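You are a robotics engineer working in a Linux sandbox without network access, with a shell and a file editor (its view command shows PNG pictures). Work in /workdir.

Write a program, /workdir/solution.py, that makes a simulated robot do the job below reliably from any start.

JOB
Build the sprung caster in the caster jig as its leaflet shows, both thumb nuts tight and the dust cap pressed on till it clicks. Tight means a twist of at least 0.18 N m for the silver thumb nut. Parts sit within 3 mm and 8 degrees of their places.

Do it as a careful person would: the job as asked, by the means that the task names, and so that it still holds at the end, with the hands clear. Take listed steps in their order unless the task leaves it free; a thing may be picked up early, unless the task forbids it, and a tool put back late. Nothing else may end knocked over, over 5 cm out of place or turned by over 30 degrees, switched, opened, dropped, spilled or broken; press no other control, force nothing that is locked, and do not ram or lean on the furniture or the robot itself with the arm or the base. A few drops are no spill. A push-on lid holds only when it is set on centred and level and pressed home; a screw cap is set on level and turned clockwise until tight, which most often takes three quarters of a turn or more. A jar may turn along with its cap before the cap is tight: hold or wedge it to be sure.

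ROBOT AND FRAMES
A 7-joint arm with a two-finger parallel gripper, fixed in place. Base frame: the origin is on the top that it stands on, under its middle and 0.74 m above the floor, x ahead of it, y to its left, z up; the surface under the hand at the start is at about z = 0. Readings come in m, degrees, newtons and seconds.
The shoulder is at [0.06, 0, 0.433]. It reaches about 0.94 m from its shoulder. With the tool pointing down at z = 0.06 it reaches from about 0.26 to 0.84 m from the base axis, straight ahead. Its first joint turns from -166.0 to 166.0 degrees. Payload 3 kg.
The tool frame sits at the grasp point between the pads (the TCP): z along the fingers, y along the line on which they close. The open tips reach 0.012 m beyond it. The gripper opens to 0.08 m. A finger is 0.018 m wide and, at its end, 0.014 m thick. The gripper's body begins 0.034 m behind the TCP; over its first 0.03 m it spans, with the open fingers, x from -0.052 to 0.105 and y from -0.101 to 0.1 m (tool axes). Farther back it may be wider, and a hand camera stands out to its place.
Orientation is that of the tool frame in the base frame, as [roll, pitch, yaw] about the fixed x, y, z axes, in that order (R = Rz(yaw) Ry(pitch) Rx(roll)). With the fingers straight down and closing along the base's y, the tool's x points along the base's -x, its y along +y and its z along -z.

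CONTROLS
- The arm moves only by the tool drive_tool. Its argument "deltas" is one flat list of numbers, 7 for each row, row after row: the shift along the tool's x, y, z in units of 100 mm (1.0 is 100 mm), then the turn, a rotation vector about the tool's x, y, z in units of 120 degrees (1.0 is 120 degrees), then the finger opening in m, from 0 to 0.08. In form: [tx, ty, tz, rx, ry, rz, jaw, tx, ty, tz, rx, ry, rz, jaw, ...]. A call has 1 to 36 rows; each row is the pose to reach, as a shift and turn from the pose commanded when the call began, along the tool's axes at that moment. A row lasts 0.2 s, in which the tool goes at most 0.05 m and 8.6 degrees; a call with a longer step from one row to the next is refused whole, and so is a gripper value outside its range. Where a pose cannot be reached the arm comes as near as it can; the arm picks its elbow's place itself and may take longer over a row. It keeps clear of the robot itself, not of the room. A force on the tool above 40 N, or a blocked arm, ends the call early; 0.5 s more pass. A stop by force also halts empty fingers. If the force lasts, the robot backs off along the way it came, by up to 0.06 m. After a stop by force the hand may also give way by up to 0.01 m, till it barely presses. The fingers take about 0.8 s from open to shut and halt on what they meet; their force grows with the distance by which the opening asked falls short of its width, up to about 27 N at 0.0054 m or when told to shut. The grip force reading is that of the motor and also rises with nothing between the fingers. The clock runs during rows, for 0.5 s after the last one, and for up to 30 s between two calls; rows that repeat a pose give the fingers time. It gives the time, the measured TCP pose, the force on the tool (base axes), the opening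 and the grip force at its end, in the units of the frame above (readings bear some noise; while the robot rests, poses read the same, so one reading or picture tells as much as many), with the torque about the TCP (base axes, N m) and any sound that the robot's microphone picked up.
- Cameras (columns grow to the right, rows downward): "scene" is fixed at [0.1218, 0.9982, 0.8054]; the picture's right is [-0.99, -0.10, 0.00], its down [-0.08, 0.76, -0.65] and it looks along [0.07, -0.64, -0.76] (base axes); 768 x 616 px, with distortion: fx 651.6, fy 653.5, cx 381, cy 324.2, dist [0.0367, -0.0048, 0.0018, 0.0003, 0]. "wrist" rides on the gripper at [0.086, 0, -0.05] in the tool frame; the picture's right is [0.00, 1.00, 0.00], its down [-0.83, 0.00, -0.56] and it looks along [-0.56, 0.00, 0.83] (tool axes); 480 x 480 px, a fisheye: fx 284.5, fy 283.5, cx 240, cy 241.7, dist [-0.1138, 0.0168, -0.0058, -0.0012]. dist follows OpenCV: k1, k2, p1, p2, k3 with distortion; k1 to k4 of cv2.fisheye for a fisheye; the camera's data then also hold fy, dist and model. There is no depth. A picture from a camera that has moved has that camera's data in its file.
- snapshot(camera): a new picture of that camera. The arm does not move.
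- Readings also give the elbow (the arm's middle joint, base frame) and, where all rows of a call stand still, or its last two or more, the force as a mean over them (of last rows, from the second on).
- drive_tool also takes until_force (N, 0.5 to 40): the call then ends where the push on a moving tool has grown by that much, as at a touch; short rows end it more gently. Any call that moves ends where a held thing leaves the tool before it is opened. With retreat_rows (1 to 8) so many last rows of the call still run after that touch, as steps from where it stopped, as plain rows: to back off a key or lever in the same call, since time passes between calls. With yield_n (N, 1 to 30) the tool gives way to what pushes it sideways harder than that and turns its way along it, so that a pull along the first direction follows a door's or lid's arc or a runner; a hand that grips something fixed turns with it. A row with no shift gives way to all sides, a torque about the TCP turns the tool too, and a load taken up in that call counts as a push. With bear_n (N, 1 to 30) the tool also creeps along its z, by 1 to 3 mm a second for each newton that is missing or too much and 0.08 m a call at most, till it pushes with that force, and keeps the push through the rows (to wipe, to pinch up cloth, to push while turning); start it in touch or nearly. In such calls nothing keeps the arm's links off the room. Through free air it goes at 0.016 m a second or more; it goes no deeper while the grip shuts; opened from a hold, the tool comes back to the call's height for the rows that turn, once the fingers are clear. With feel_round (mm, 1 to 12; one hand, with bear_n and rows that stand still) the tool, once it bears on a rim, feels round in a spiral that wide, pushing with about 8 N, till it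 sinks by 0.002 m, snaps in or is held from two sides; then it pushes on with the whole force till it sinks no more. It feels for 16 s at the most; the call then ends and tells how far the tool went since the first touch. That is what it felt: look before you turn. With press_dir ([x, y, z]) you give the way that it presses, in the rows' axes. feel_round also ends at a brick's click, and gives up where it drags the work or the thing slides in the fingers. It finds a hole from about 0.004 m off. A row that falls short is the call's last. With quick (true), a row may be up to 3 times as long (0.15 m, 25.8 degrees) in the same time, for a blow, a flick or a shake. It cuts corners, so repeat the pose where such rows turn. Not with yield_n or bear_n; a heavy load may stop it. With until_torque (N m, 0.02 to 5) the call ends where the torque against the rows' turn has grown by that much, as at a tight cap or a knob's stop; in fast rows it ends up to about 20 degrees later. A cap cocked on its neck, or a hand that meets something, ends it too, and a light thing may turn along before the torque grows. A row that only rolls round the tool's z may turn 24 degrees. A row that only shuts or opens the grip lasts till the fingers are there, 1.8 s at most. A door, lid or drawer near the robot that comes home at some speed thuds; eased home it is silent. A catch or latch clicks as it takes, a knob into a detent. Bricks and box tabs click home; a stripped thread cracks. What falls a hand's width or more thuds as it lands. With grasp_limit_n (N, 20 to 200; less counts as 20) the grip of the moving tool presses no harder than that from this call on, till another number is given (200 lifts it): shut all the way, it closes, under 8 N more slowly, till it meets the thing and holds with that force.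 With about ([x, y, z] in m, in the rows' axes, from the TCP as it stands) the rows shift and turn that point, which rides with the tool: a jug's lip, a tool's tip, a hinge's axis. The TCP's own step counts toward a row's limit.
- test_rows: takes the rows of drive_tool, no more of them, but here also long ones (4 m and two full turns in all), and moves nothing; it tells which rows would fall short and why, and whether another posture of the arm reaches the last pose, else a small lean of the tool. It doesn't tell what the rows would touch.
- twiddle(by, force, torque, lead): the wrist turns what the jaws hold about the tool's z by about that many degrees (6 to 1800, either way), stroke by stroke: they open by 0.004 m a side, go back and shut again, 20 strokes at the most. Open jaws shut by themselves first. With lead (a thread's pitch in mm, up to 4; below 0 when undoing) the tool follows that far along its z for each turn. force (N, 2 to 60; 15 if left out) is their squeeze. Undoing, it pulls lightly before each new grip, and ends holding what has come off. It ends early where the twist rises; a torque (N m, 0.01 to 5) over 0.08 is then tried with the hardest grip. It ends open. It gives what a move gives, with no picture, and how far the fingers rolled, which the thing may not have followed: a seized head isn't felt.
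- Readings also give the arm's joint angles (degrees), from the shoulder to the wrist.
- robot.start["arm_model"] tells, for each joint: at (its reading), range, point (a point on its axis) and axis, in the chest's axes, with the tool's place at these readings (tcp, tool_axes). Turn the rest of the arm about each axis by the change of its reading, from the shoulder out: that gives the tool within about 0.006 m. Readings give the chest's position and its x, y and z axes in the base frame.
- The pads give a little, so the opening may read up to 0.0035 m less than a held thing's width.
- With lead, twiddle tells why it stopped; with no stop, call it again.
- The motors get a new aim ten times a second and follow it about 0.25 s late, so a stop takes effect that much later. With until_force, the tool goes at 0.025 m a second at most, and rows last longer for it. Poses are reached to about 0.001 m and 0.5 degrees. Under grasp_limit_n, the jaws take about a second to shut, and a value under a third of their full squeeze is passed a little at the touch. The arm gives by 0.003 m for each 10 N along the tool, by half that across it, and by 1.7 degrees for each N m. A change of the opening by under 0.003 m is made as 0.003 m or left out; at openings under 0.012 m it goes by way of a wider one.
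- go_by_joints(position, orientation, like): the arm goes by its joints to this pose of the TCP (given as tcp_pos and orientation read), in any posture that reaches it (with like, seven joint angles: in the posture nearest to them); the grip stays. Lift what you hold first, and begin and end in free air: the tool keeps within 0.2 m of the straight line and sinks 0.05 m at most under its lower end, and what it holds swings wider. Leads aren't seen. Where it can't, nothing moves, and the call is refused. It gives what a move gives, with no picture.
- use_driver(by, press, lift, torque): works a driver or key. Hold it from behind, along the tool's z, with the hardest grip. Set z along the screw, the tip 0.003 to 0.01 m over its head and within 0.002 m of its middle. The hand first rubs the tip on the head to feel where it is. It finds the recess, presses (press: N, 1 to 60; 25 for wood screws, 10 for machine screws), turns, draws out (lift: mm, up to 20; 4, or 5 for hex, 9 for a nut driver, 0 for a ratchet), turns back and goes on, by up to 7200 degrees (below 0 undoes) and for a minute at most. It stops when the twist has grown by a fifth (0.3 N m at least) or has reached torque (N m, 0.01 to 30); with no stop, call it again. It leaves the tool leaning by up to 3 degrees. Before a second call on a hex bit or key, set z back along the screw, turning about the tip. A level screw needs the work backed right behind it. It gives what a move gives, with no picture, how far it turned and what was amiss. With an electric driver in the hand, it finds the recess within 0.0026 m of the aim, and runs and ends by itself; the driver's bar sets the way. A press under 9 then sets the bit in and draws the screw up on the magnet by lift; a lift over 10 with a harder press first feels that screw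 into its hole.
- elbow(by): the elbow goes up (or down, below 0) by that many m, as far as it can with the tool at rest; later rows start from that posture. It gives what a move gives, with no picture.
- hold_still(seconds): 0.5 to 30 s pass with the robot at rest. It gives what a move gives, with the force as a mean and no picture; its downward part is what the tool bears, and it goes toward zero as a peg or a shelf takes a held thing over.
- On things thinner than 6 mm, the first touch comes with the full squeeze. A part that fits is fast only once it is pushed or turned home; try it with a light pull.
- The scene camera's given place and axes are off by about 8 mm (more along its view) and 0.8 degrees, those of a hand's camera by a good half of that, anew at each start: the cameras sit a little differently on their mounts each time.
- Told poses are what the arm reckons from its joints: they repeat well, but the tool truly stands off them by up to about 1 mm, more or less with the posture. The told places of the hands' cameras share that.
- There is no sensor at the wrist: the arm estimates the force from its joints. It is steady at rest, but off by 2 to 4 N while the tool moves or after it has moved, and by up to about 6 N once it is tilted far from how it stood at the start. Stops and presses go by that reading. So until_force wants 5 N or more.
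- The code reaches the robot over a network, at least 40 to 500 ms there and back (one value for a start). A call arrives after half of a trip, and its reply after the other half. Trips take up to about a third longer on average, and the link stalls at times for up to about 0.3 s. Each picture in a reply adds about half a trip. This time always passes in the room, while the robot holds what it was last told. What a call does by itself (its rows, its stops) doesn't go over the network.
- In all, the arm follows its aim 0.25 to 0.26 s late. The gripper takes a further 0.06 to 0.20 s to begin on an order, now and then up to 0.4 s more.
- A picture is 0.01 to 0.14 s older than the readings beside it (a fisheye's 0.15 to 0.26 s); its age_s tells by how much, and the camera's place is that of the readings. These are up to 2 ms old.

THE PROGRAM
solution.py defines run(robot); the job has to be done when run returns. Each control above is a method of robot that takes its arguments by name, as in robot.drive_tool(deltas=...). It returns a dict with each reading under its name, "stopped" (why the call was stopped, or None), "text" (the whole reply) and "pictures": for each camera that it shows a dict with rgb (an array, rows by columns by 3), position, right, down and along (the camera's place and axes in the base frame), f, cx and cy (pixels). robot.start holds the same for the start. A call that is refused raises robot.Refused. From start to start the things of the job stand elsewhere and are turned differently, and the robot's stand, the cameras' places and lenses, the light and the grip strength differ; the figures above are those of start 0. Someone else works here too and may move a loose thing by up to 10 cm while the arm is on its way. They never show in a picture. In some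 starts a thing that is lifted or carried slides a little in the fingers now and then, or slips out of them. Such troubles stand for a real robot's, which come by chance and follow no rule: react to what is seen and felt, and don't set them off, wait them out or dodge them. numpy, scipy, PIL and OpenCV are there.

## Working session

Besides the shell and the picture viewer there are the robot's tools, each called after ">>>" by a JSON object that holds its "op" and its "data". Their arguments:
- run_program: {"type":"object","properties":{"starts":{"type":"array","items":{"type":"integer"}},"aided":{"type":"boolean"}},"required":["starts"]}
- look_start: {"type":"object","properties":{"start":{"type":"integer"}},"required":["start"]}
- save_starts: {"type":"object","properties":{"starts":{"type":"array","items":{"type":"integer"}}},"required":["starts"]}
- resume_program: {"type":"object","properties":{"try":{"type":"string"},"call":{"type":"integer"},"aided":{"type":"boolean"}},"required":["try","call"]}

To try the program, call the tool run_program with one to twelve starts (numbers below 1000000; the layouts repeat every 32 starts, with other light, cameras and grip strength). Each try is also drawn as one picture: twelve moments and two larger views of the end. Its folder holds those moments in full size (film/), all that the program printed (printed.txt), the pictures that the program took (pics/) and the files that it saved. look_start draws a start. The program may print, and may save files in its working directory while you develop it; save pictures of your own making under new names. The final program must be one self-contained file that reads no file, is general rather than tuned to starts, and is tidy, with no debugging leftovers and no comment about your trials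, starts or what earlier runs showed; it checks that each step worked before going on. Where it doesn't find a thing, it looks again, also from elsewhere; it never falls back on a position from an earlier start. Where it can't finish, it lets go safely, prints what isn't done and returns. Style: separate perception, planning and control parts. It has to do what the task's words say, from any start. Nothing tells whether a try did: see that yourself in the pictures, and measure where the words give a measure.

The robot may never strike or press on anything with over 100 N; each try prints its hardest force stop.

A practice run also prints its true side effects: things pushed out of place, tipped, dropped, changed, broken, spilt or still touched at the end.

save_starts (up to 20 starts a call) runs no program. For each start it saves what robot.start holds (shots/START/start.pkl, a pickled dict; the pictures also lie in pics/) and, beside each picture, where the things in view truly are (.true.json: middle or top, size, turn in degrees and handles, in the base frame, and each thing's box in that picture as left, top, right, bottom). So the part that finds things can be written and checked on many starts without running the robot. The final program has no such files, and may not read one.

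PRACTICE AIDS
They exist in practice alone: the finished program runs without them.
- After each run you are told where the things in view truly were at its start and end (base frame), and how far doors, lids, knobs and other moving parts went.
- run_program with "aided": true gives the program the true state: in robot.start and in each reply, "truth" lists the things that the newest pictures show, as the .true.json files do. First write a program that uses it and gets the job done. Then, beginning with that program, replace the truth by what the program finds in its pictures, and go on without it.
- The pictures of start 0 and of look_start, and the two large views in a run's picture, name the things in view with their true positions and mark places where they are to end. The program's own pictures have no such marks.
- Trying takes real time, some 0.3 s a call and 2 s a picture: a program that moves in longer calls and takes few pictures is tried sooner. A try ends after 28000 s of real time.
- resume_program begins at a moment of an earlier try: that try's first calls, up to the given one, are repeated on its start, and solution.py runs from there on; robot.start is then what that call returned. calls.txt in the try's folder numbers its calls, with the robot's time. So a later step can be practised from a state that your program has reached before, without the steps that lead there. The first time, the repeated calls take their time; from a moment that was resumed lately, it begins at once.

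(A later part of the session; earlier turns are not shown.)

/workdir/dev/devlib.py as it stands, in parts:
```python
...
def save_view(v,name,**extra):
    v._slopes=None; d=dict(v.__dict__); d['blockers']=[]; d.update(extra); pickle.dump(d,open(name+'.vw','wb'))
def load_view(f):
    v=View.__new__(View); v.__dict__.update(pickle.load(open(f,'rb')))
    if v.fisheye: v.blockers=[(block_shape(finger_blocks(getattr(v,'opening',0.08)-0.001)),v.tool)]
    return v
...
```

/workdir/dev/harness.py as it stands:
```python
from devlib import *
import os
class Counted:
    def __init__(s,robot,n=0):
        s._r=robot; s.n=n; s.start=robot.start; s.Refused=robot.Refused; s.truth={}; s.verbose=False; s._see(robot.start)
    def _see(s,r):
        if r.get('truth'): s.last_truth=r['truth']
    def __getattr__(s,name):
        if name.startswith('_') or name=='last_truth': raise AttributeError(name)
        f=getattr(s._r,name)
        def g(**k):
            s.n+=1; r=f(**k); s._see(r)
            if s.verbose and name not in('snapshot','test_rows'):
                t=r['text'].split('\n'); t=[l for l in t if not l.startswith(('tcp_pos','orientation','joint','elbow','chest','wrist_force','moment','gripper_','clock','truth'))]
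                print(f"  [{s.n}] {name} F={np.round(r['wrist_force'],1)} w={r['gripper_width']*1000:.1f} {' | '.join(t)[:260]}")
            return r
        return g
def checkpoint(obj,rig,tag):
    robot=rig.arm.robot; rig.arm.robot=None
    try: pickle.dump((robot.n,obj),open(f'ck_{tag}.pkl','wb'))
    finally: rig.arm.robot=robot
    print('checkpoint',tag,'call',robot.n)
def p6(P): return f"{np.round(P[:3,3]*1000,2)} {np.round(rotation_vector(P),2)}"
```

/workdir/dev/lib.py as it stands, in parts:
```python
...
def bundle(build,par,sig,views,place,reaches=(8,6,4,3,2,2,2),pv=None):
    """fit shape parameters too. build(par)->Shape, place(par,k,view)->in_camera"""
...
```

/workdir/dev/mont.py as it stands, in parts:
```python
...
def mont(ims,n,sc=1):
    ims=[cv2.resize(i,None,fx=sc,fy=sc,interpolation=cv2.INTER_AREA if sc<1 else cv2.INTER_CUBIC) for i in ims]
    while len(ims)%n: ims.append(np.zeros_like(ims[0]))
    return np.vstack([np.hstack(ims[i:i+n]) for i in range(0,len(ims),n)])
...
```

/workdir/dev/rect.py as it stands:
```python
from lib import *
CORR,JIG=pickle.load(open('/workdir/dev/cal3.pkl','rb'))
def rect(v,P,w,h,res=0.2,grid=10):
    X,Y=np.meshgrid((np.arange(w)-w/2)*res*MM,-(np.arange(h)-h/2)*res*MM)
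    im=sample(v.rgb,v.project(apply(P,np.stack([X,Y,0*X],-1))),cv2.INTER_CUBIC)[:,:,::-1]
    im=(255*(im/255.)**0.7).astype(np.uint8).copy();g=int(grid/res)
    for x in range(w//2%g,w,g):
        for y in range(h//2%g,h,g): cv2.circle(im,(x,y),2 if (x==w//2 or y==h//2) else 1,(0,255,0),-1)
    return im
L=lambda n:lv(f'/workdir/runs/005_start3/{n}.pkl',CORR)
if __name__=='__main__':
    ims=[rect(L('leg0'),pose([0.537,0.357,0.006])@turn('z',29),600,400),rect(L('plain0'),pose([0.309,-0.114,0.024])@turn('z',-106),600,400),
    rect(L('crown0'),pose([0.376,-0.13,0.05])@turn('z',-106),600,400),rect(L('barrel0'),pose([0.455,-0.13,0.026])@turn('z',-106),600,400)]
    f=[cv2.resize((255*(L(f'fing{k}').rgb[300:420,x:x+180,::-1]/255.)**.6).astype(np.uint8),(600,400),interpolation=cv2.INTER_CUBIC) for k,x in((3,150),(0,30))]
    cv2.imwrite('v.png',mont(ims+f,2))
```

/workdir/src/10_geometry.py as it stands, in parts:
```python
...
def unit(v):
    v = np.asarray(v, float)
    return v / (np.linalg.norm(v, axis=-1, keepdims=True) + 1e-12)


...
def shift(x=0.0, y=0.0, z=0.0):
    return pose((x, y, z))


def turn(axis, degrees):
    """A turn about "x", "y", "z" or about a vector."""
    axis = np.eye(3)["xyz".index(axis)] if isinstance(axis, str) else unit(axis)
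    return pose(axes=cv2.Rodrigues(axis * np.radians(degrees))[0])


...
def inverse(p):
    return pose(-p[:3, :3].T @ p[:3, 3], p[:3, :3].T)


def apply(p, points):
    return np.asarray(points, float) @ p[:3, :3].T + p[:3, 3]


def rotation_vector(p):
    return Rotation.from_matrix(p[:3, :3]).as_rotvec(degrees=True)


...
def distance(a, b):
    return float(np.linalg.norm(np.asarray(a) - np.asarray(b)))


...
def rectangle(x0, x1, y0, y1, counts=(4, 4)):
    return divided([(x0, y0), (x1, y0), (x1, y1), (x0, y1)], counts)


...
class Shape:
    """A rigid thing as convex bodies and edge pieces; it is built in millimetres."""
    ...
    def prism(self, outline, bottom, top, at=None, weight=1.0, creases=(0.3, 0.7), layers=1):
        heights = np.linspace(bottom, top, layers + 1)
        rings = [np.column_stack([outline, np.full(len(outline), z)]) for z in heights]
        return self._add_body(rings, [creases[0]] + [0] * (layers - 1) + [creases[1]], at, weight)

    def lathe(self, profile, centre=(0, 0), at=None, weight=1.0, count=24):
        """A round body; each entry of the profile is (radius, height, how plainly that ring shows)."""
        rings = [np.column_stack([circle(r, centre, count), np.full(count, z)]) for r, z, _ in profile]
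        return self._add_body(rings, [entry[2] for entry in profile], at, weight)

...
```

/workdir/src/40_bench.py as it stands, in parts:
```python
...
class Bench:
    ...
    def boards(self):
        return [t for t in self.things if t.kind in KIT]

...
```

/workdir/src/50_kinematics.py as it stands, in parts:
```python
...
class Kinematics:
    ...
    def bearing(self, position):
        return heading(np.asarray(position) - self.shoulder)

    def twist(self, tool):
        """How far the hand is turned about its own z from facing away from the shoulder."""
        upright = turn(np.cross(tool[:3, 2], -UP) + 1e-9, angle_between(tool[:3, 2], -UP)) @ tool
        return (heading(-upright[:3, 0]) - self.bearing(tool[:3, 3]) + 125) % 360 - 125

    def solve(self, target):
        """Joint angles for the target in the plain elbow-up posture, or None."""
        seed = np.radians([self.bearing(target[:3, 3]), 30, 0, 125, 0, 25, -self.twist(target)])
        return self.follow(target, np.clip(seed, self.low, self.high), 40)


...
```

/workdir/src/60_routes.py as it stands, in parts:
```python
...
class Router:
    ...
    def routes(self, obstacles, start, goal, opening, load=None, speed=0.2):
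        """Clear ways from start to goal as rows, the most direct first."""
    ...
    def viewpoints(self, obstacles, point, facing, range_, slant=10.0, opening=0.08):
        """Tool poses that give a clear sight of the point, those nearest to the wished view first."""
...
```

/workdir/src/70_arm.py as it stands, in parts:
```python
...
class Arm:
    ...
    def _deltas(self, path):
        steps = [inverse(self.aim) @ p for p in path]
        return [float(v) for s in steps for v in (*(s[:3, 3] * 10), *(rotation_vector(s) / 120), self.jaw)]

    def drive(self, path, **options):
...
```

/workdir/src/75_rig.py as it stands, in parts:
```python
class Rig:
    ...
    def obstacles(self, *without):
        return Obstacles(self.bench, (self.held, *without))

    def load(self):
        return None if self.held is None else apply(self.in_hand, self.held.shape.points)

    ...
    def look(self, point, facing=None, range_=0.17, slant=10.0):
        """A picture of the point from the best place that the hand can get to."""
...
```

View /workdir/runs/021_start10/mont.png

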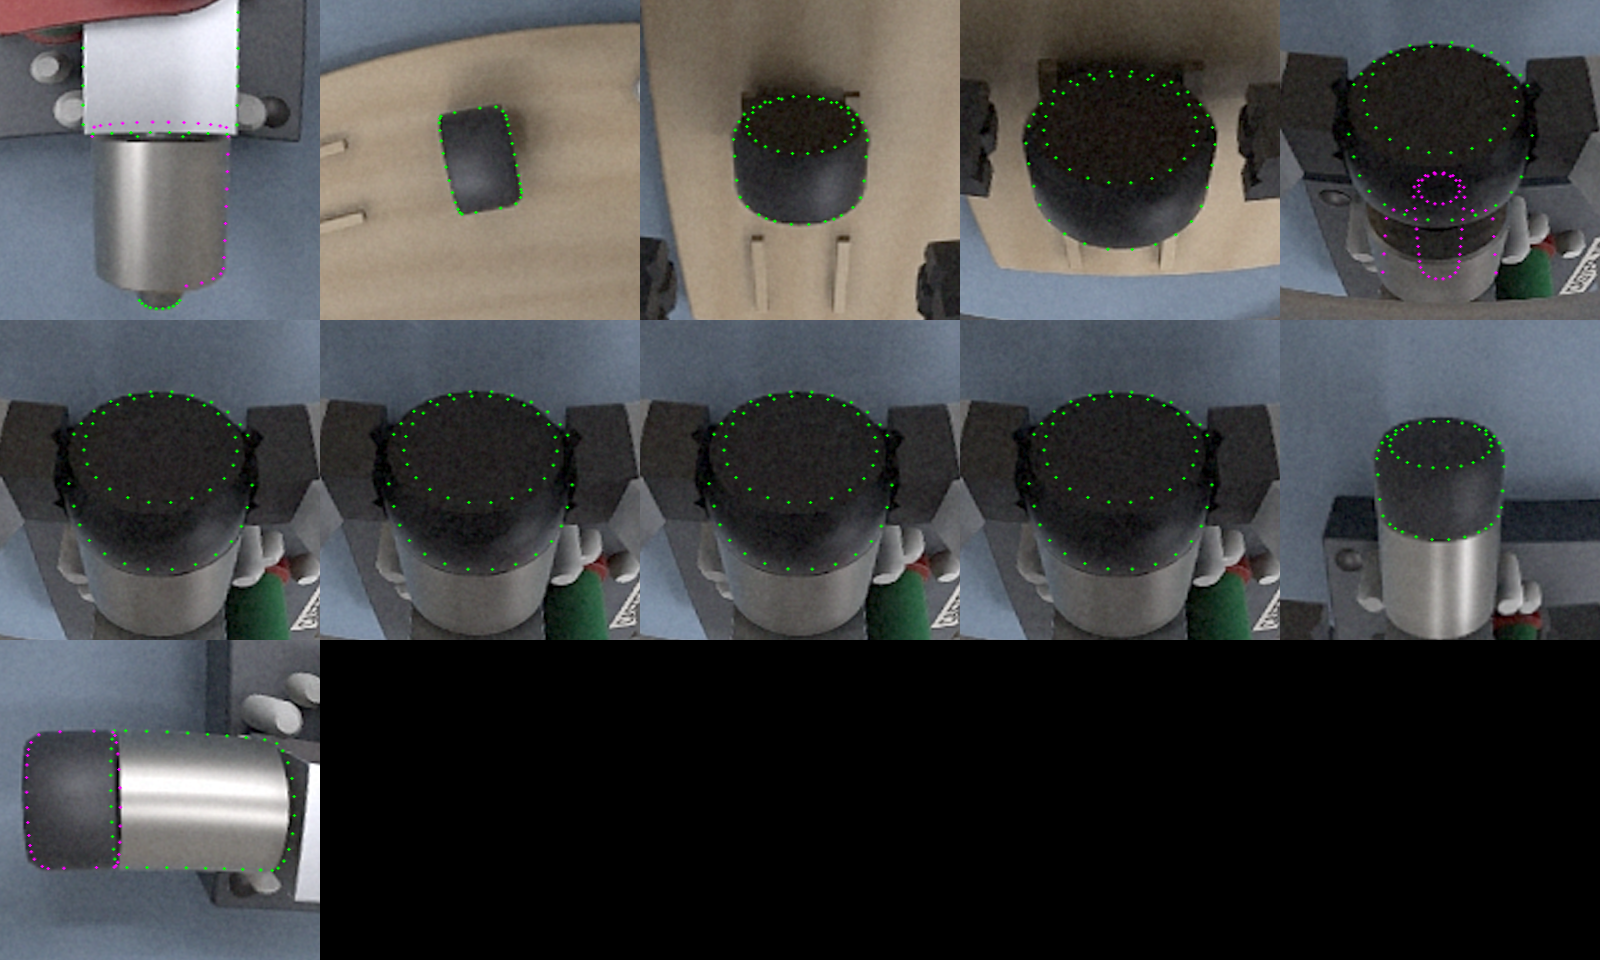

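View /workdir/runs/021_start10/film.png

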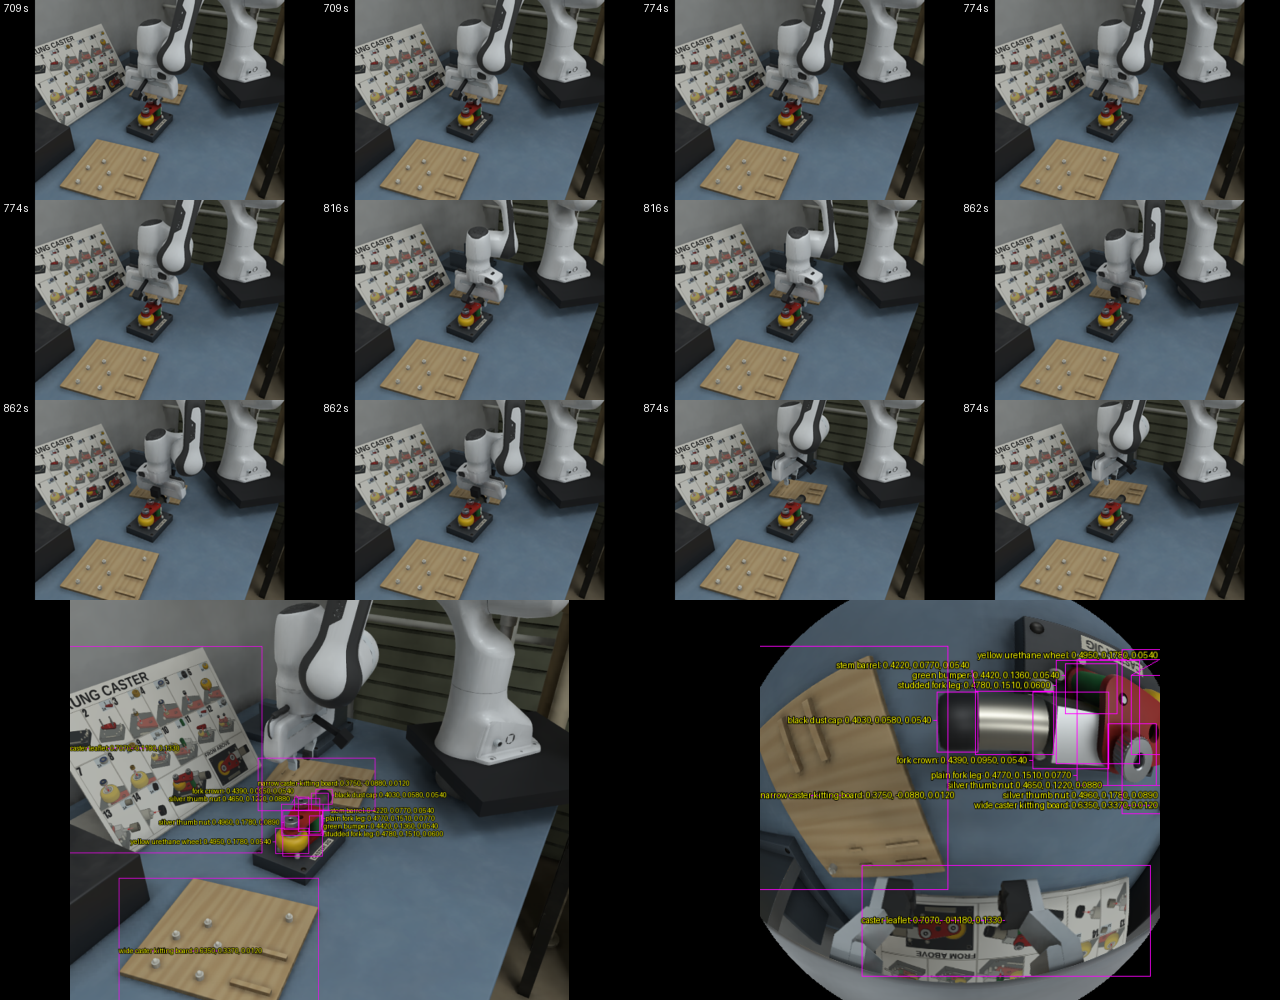

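```bash
cd /workdir
cat > solution.py <<'E'
import sys; sys.path.insert(0,'/workdir/dev')
from exp2 import *
def run(robot):
    n,rig=pickle.load(open('/workdir/runs/020_start10/ck_barrel.pkl','rb'))
    R=Counted(robot,n); rig.arm.robot=R; arm=rig.arm; b=rig.bench
    arm.act('hold_still',seconds=0.5); arm.jaw=0.08
    for bd in b.boards():
        for k,(x,y,f,sl) in enumerate([(-.04,-.06,0,5),(-.04,.06,0,5),(.04,0,0,5),(0,0,60,35),(0,0,-40,35)]):
            p=apply(bd.pose,[x,y,.01]); v=rig.look(p,facing=arm.kinematics.bearing(p)+f,range_=.17 if k<3 else .2,slant=sl); save_view(v,f'{bd.kind[0]}{k}',board=bd.pose)
    for k,(f,sl) in enumerate([(0,10),(90,40),(-90,40),(170,40)]):
        p=apply(b.jig,[.03,0,.06]); v=rig.look(p,facing=arm.kinematics.bearing(p)+f,range_=.17,slant=sl); save_view(v,f'j{k}')
E
tail -2 runs/021_start10/calls.txt
```

```text
379 873.5 s drive_tool
380 873.6 s snapshot
```

>>> {"op": "resume_program", "data": {"try": "021_start10", "call": 380}}

```text
start 10: the program crashed; ended at 951 s after 80 calls; force stops 0; side effects: none; picture: runs/022_start10/film.png
truly, at the start (base frame, m): studded fork leg middle [0.446, 0.293, 0.032], turned -78.0 degrees; plain fork leg middle [0.316, -0.051, 0.021], turned -122.0 degrees; gold axle spacer middle [0.678, 0.404, 0.022], turned -123.0 degrees; blue-sealed bearing middle [0.737, 0.366, 0.022], turned -123.0 degrees; gold axle spacer middle [0.648, 0.358, 0.022], turned -123.0 degrees; blue-sealed bearing middle [0.707, 0.32, 0.022], turned -123.0 degrees; black crush tube middle [0.534, 0.328, 0.023], turned -123.0 degrees; yellow urethane wheel middle [0.589, 0.115, 0.015], turned 1.0 degrees; green bumper middle [0.485, 0.004, 0.02], turned 164.0 degrees; fork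 crown middle [0.376, -0.085, 0.03], turned 79.0 degrees; stem barrel middle [0.467, -0.082, 0.026], turned -137.0 degrees; silver thumb nut middle [0.716, 0.163, 0.008], turned -154.0 degrees; silver thumb nut middle [0.252, 0.119, 0.008], turned 91.0 degrees; black dust cap middle [0.435, -0.132, 0.026], turned 64.0 degrees; caster leaflet middle [0.707, -0.118, 0.133], turned -136.0 degrees; narrow caster kitting board middle [0.375, -0.088, 0.012], turned -122.0 degrees
truly, at the end (base frame, m): studded fork leg middle [0.478, 0.151, 0.06], turned -135.0 degrees; plain fork leg middle [0.477, 0.151, 0.077], turned -136.0 degrees; yellow urethane wheel middle [0.495, 0.178, 0.054], turned 48.0 degrees; green bumper middle [0.442, 0.136, 0.054], turned 69.0 degrees; fork crown middle [0.439, 0.095, 0.054], turned -131.0 degrees; stem barrel middle [0.422, 0.077, 0.054], turned -49.0 degrees; silver thumb nut middle [0.465, 0.122, 0.088], turned 148.0 degrees; silver thumb nut middle [0.496, 0.178, 0.089], turned 60.0 degrees; black dust cap middle [0.403, 0.058, 0.054], turned -78.0 degrees; narrow caster kitting board middle [0.375, -0.088, 0.012], turned -122.0 degrees; wide caster kitting board middle [0.635, 0.337, 0.012], turned -123.0 degrees; caster leaflet middle [0.707, -0.118, 0.133], turned -136.0 degrees
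Traceback (most recent call last):
  File "solution.py", line 11, in run
    p=apply(b.jig,[.03,0,.06]); v=rig.look(p,facing=arm.kinematics.bearing(p)+f,range_=.17,slant=sl); save_view(v,f'j{k}')
                                  ~~~~~~~~^^^^^^^^^^^^^^^^^^^^^^^^^^^^^^^^^^^^^^^^^^^^^^^^^^^^^^^^^^
  File "/workdir/src/75_rig.py", line 43, in look
    raise Setback("there is no place to look from")
lib.Setback: there is no place to look from
```

```bash
cd /workdir && ls runs/022_start10/*.vw | xargs -n1 basename | tr '\n' ' '; tail -50 runs/022_start10/calls.txt | awk '{printf "%s ",$4}'; cat > /tmp/t.py <<'E'
import sys; sys.path.insert(0,'/workdir/dev')
from harness import *
from rect import rect
ims=[]
for k in 'wn':
    V=[load_view(f'/workdir/runs/022_start10/{k}{i}.vw') for i in range(5)]
    S=SHAPES['wide board' if k=='w' else 'narrow board']
    B,s=fit(S,V,V[0].board,(.004,.004,.0005,.01,.01,2)); print(p6(inverse(V[0].board)@B),s)
    pickle.dump(B,open(f'/tmp/B{k}.pkl','wb'))
    for i in (0,1): ims.append(rect(V[i],B@shift(0,(-.055,.055)[i],.016),880,560,res=.25))
cv2.imwrite('/workdir/dev/v.png',mont([ims[1],ims[3],ims[0],ims[2]],2))
E
python3 /tmp/t.py
```

```text
j0.vw j1.vw j2.vw n0.vw n1.vw n2.vw n3.vw n4.vw w0.vw w1.vw w2.vw w3.vw w4.vw snapshot test_rows drive_tool snapshot test_rows drive_tool snapshot test_rows drive_tool snapshot test_rows test_rows test_rows test_rows test_rows test_rows test_rows test_rows test_rows test_rows test_rows test_rows test_rows test_rows test_rows test_rows test_rows test_rows test_rows test_rows test_rows test_rows test_rows test_rows test_rows test_rows test_rows test_rows test_rows test_rows test_rows test_rows test_rows test_rows test_rows test_rows test_rows test_rows test_rows test_rows [-0.55  1.37 -1.93] [-0.    0.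    0.05] 0.8363621963494979
[ 0.68  1.83 -2.26] [ 0.    0.   -0.51] 0.7894946519886327
```

View /workdir/dev/v.png

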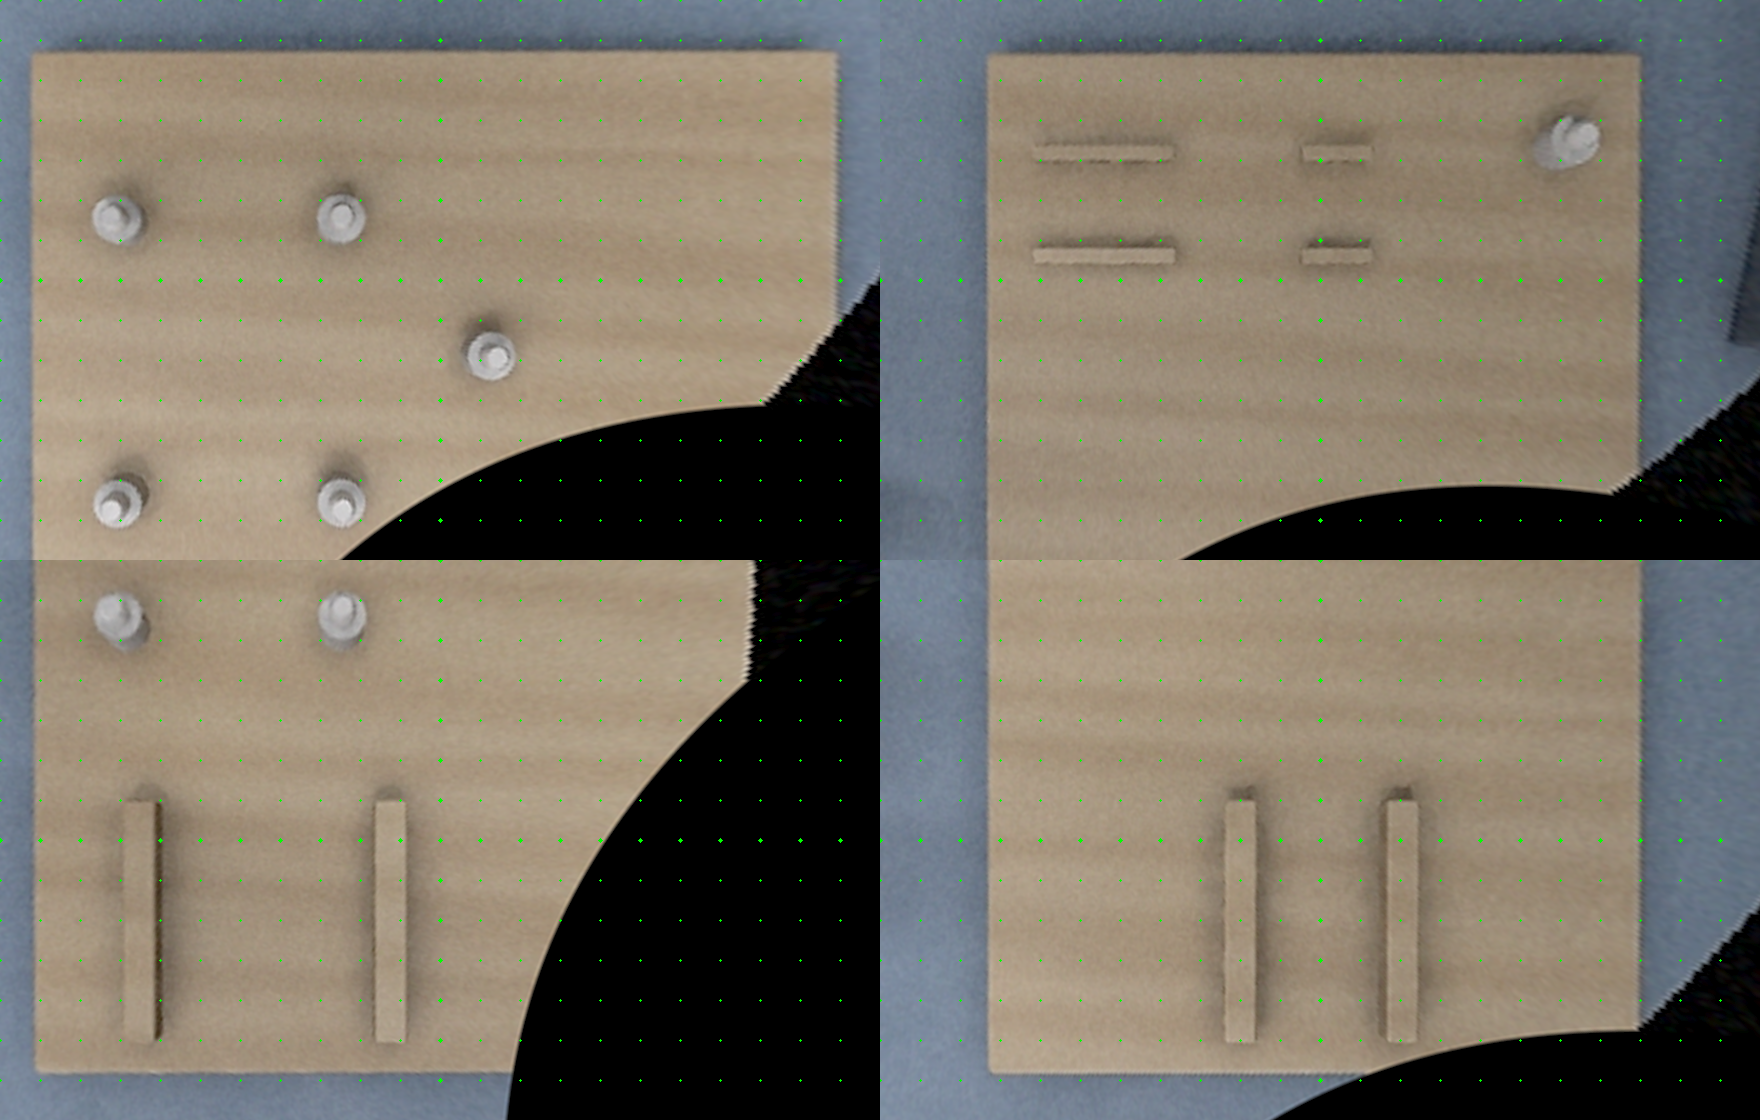

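```bash
cd /workdir && grep -n snapshot runs/022_start10/calls.txt | tail -2; cat > solution.py <<'E'
import sys; sys.path.insert(0,'/workdir/dev')
from exp2 import *
def run(robot):
    n,rig=pickle.load(open('/workdir/runs/020_start10/ck_barrel.pkl','rb'))
    R=Counted(robot,n); rig.arm.robot=R; arm=rig.arm; b=rig.bench
    r=arm.act('hold_still',seconds=0.5); arm.jaw=0.08; print(r['text']); k=arm.kinematics
    print(k.twist(arm.tool),np.degrees(k.solve(arm.tool)))
    p=apply(b.jig,[.03,0,.06])
    for f in (170,120,60):
      for _,goal in zip(range(1),rig.router.viewpoints(rig.obstacles(),p,k.bearing(p)+f,.17,40)):
        path=next(rig.router.routes(rig.obstacles(),arm.aim,goal,.08)); print(k.twist(goal),len(path),np.degrees(k.solve(goal)))
        picked = np.unique(np.linspace(0, len(path) - 1, min(len(path), 30)).round().astype(int))
        print(R.test_rows(deltas=arm._deltas([path[i] for i in picked]))['text'][:500])
E
```

```text
417:417 914.3 s snapshot
420:420 921.0 s snapshot
```

>>> {"op": "resume_program", "data": {"try": "022_start10", "call": 420}}

```text
start 10: the program ran to its end; ended at 924 s after 4 calls; force stops 0; side effects: none; picture: runs/023_start10/film.png
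truly, at the start (base frame, m): studded fork leg middle [0.446, 0.293, 0.032], turned -78.0 degrees; plain fork leg middle [0.316, -0.051, 0.021], turned -122.0 degrees; gold axle spacer middle [0.678, 0.404, 0.022], turned -123.0 degrees; blue-sealed bearing middle [0.737, 0.366, 0.022], turned -123.0 degrees; gold axle spacer middle [0.648, 0.358, 0.022], turned -123.0 degrees; blue-sealed bearing middle [0.707, 0.32, 0.022], turned -123.0 degrees; black crush tube middle [0.534, 0.328, 0.023], turned -123.0 degrees; yellow urethane wheel middle [0.589, 0.115, 0.015], turned 1.0 degrees; green bumper middle [0.485, 0.004, 0.02], turned 164.0 degrees; fork crown middle [0.376, -0.085, 0.03], turned 79.0 degrees; stem barrel middle [0.467, -0.082, 0.026], turned -137.0 degrees; silver thumb nut middle [0.716, 0.163, 0.008], turned -154.0 degrees; silver thumb nut middle [0.252, 0.119, 0.008], turned 91.0 degrees; black dust cap middle [0.435, -0.132, 0.026], turned 64.0 degrees; caster leaflet middle [0.707, -0.118, 0.133], turned -136.0 degrees; narrow caster kitting board middle [0.375, -0.088, 0.012], turned -122.0 degrees
truly, at the end (base frame, m): studded fork leg middle [0.478, 0.151, 0.06], turned -135.0 degrees; plain fork leg middle [0.477, 0.151, 0.077], turned -136.0 degrees; yellow urethane wheel middle [0.495, 0.178, 0.054], turned 48.0 degrees; green bumper middle [0.442, 0.136, 0.054], turned 69.0 degrees; fork crown middle [0.439, 0.095, 0.054], turned -131.0 degrees; stem barrel middle [0.422, 0.077, 0.054], turned -49.0 degrees; silver thumb nut middle [0.465, 0.122, 0.088], turned 148.0 degrees; silver thumb nut middle [0.496, 0.178, 0.089], turned 60.0 degrees; black dust cap middle [0.403, 0.058, 0.054], turned -78.0 degrees; narrow caster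 kitting board middle [0.375, -0.088, 0.012], turned -122.0 degrees; wide caster kitting board middle [0.635, 0.337, 0.012], turned -123.0 degrees; caster leaflet middle [0.707, -0.118, 0.133], turned -136.0 degrees
clock: 922.2
tcp_pos: [0.4458, 0.1532, 0.1391]
orientation: [-179.9, 0.1, 108.6]
wrist_force: [-1.0, -0.4, -1.1]
mean force: [-0.84, -0.39, -0.96]
moment: [0.06, -0.15, -0.07]
gripper_width: 0.0798
gripper_force: 0.1
joint angles: [66.0, 23.8, -34.9, 147.9, 47.9, 18.0, 58.4]
elbow: [0.18, 0.154, 0.695]
chest position: [0.0001, 0.0001, 0.4329]
chest axes: [[1.0, 0.0, 0.0], [0.0, 1.0, 0.0], [0.0, 0.0, 1.0]]
stops so far: 1, the hardest at 40 N
-93.0502261384897 [ 21.842   17.8621  -0.1939 151.489   -0.1872  10.756   93.2576]
170.5293740269126 33 [  17.9203   19.6196   -0.0232  147.5952   -0.0165   12.7921 -170.5211]
would fall short: row 21, 22, 23, 24, 25, 26, 27, 28, 29, 30 (row 21: joint 7 at its end (1 is at the shoulder); short by 0.001 m and 97.0 degrees; another posture of the arm reaches the last pose)
122.70780191042064 27 [  15.7468   18.6832   -0.0096  149.5575   -0.0052   11.777  -122.6927]
would fall short: row 24, 25, 26, 27 (row 24: joint 7 at its end (1 is at the shoulder); short by 0.0 m and 90.0 degrees; another posture of the arm reaches the last pose)
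62.863961316737516 19 [ 15.5952  16.6897   0.0143 153.711    0.0148   9.6275 -62.8407]
every row is in reach
```

```bash
cd /workdir && python3 - <<'E'
p='src/70_arm.py'; s=open(p).read()
s=s.replace('''        steps = [inverse(self.aim) @ p for p in path]
        return [float(v) for s in steps for v in (*(s[:3, 3] * 10), *(rotation_vector(s) / 120), self.jaw)]
''','''        deltas, turned = [], np.zeros(3)
        for step in (inverse(self.aim) @ p for p in path):
            short_way = rotation_vector(step)
            turned = min((short_way, short_way - 360 * unit(short_way)), key=lambda way: distance(way, turned))
            deltas += [*(step[:3, 3] * 10), *(turned / 120), self.jaw]
        return [float(value) for value in deltas]
''')
open(p,'w').write(s)
E
cat > /tmp/t.py <<'E'
import sys; sys.path.insert(0,'/workdir/dev')
from harness import *
for k in 'wn':
    V=[load_view(f'/workdir/runs/022_start10/{k}{i}.vw') for i in range(5)]
    B=V[0].board
    def peg(S,x,y,r,h,r2,h2): S.lathe([(r,10,0.2),(r,h,0.7)],(x,y),count=12); S.lathe([(r2,h,0),(r2,h2,0.5)],(x,y),count=8)
    if k=='w':
        names='x y z a L W T r h r2 h2 rx1 rx2 ry0 ry1 rh px py'.split(); p0=[0,0,0,0,205,228,10,6,18,2.7,23,-75,-12.5,-105,-45,18,12.5,36]
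        def build(p):
            S=Shape().prism(rectangle(-p[4]/2,p[4]/2,-p[5]/2,p[5]/2,(24,24)),0,p[6],creases=(.3,.5))
            for x,y in((-80,70),(-25,70),(-80,0),(-25,0),(62,-80),(p[16],p[17])): peg(S,x,y,*p[7:11])
            for x in p[11:13]: S.prism(rectangle(x-4,x+4,p[13],p[14],(2,8)),10,p[15])
            return S
    else:
        names='x y z a L W T rx1 rx2 rh px py c0 c1 c2 c3 cy cw ch'.split(); p0=[0,0,0,0,165,228,10,-20,20,18,60,87,-72,-36,-4.5,13,75,12.7,14]
        def build(p):
            S=Shape().prism(rectangle(-p[4]/2,p[4]/2,-p[5]/2,p[5]/2,(24,24)),0,p[6],creases=(.3,.5))
            peg(S,p[10],p[11],6,18,2.7,23)
            for x in p[7:9]: S.prism(rectangle(x-4,x+4,-105,-45,(2,8)),10,p[9])
            for a,b in(p[12:14],p[14:16]):
                for y in(p[16]-p[17],p[16]+p[17]): S.prism(rectangle(a,b,y-2,y+2,(6,1)),10,p[18])
            return S
    par,sd=bundle(build,p0,[3,3,2,1]+[3]*(len(p0)-4),V,lambda p,i,v:inverse(v.pose)@B@shift(*p[:3]*MM)@turn('z',p[3]))
    print({n:round(float(x),1) for n,x in zip(names,par)})
E
python3 /tmp/t.py
```

```text
rms per view [0.53 0.52 0.45 0.41 0.47]
{'x': -0.3, 'y': 1.4, 'z': -0.3, 'a': 0.1, 'L': 209.0, 'W': 228.9, 'T': 9.2, 'r': 5.9, 'h': 17.4, 'r2': 2.5, 'h2': 22.6, 'rx1': -75.2, 'rx2': -13.1, 'ry0': -104.7, 'ry1': -45.4, 'rh': 17.0, 'px': 12.0, 'py': 36.1}
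rms per view [0.48 0.5  0.41 0.53 0.49]
{'x': 0.5, 'y': 1.6, 'z': -0.6, 'a': -0.5, 'L': 168.9, 'W': 229.0, 'T': 9.0, 'rx1': -20.0, 'rx2': 20.2, 'rh': 16.6, 'px': 62.3, 'py': 89.7, 'c0': -72.3, 'c1': -35.5, 'c2': -3.4, 'c3': 14.7, 'cy': 75.0, 'cw': 13.2, 'ch': 9.9}
```

```bash
cd /workdir; ls -la . src dev; wc -l src/*.py
```

```text
.:
total 40
drwxr-xr-x  8 agent agent 4096 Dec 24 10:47 .
drwxr-xr-x 22 root  root  4096 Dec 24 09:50 ..
drwxr-xr-x  3 agent agent 4096 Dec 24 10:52 dev
drwxr-xr-x  2 agent agent 4096 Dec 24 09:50 pics
drwxr-xr-x 23 agent agent 4096 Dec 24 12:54 runs
drwxr-xr-x 34 agent agent 4096 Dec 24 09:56 shots
-rw-r--r--  1 agent agent  843 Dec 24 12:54 solution.py
drwxr-xr-x  2 agent agent 4096 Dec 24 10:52 src
drwxr-xr-x  3 agent agent 4096 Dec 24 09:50 start0

dev:
total 13800
drwxr-xr-x 3 agent agent    4096 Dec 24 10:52 .
drwxr-xr-x 8 agent agent    4096 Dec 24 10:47 ..
drwxr-xr-x 2 agent agent    4096 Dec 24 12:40 __pycache__
-rw-r--r-- 1 agent agent    1931 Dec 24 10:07 ba_jig.py
-rw-r--r-- 1 agent agent    4903 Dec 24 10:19 ba_parts.py
-rw-r--r-- 1 agent agent    3888 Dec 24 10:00 base.py
-rw-r--r-- 1 agent agent     440 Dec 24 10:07 cal3.pkl
-rw-r--r-- 1 agent agent    1700 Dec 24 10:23 devlib.py
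-rw-r--r-- 1 agent agent    5537 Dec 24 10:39 exp1.py
-rw-r--r-- 1 agent agent    2639 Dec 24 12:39 exp2.py
-rw-r--r-- 1 agent agent     653 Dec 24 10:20 furn.py
-rw-r--r-- 1 agent agent    1465 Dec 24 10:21 furn2.py
-rw-r--r-- 1 agent agent    1175 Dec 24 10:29 harness.py
-rw-r--r-- 1 agent agent    5306 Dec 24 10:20 jigs.pkl
-rw-r--r-- 1 agent agent     761 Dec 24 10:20 jigs.py
-rw-r--r-- 1 agent agent    2664 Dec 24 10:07 lib.py
-rw-r--r-- 1 agent agent 2570799 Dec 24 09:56 m0.png
-rw-r--r-- 1 agent agent 2658170 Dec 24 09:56 m1.png
-rw-r--r-- 1 agent agent 2700473 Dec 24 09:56 m2.png
-rw-r--r-- 1 agent agent 2529843 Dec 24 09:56 m3.png
-rw-r--r-- 1 agent agent     633 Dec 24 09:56 mont.py
-rw-r--r-- 1 agent agent    1052 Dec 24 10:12 rect.py
-rw-r--r-- 1 agent agent     818 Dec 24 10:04 show.py
-rw-r--r-- 1 agent agent     800 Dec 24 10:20 tr.py
-rw-r--r-- 1 agent agent 1698297 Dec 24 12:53 v.png
-rw-r--r-- 1 agent agent 1869072 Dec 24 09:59 v2.png

src:
total 92
drwxr-xr-x 2 agent agent  4096 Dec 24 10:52 .
drwxr-xr-x 8 agent agent  4096 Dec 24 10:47 ..
-rw-r--r-- 1 agent agent  8370 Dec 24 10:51 10_geometry.py
-rw-r--r-- 1 agent agent  7438 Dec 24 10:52 15_models.py
-rw-r--r-- 1 agent agent  8340 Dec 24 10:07 20_view.py
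-rw-r--r-- 1 agent agent  1361 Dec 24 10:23 25_hand_view.py
-rw-r--r-- 1 agent agent  3266 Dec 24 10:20 30_plan_view.py
-rw-r--r-- 1 agent agent  2252 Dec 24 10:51 40_bench.py
-rw-r--r-- 1 agent agent  1778 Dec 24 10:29 45_seats.py
-rw-r--r-- 1 agent agent  3655 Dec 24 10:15 50_kinematics.py
-rw-r--r-- 1 agent agent  4084 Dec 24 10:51 55_clearance.py
-rw-r--r-- 1 agent agent  5691 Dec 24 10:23 60_routes.py
-rw-r--r-- 1 agent agent 10036 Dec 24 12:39 65_grips.py
-rw-r--r-- 1 agent agent  3166 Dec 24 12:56 70_arm.py
-rw-r--r-- 1 agent agent  2984 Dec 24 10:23 75_rig.py
  199 src/10_geometry.py
  164 src/15_models.py
  164 src/20_view.py
   26 src/25_hand_view.py
   67 src/30_plan_view.py
   58 src/40_bench.py
   35 src/45_seats.py
   73 src/50_kinematics.py
   77 src/55_clearance.py
  104 src/60_routes.py
  190 src/65_grips.py
   77 src/70_arm.py
   63 src/75_rig.py
 1297 total
```

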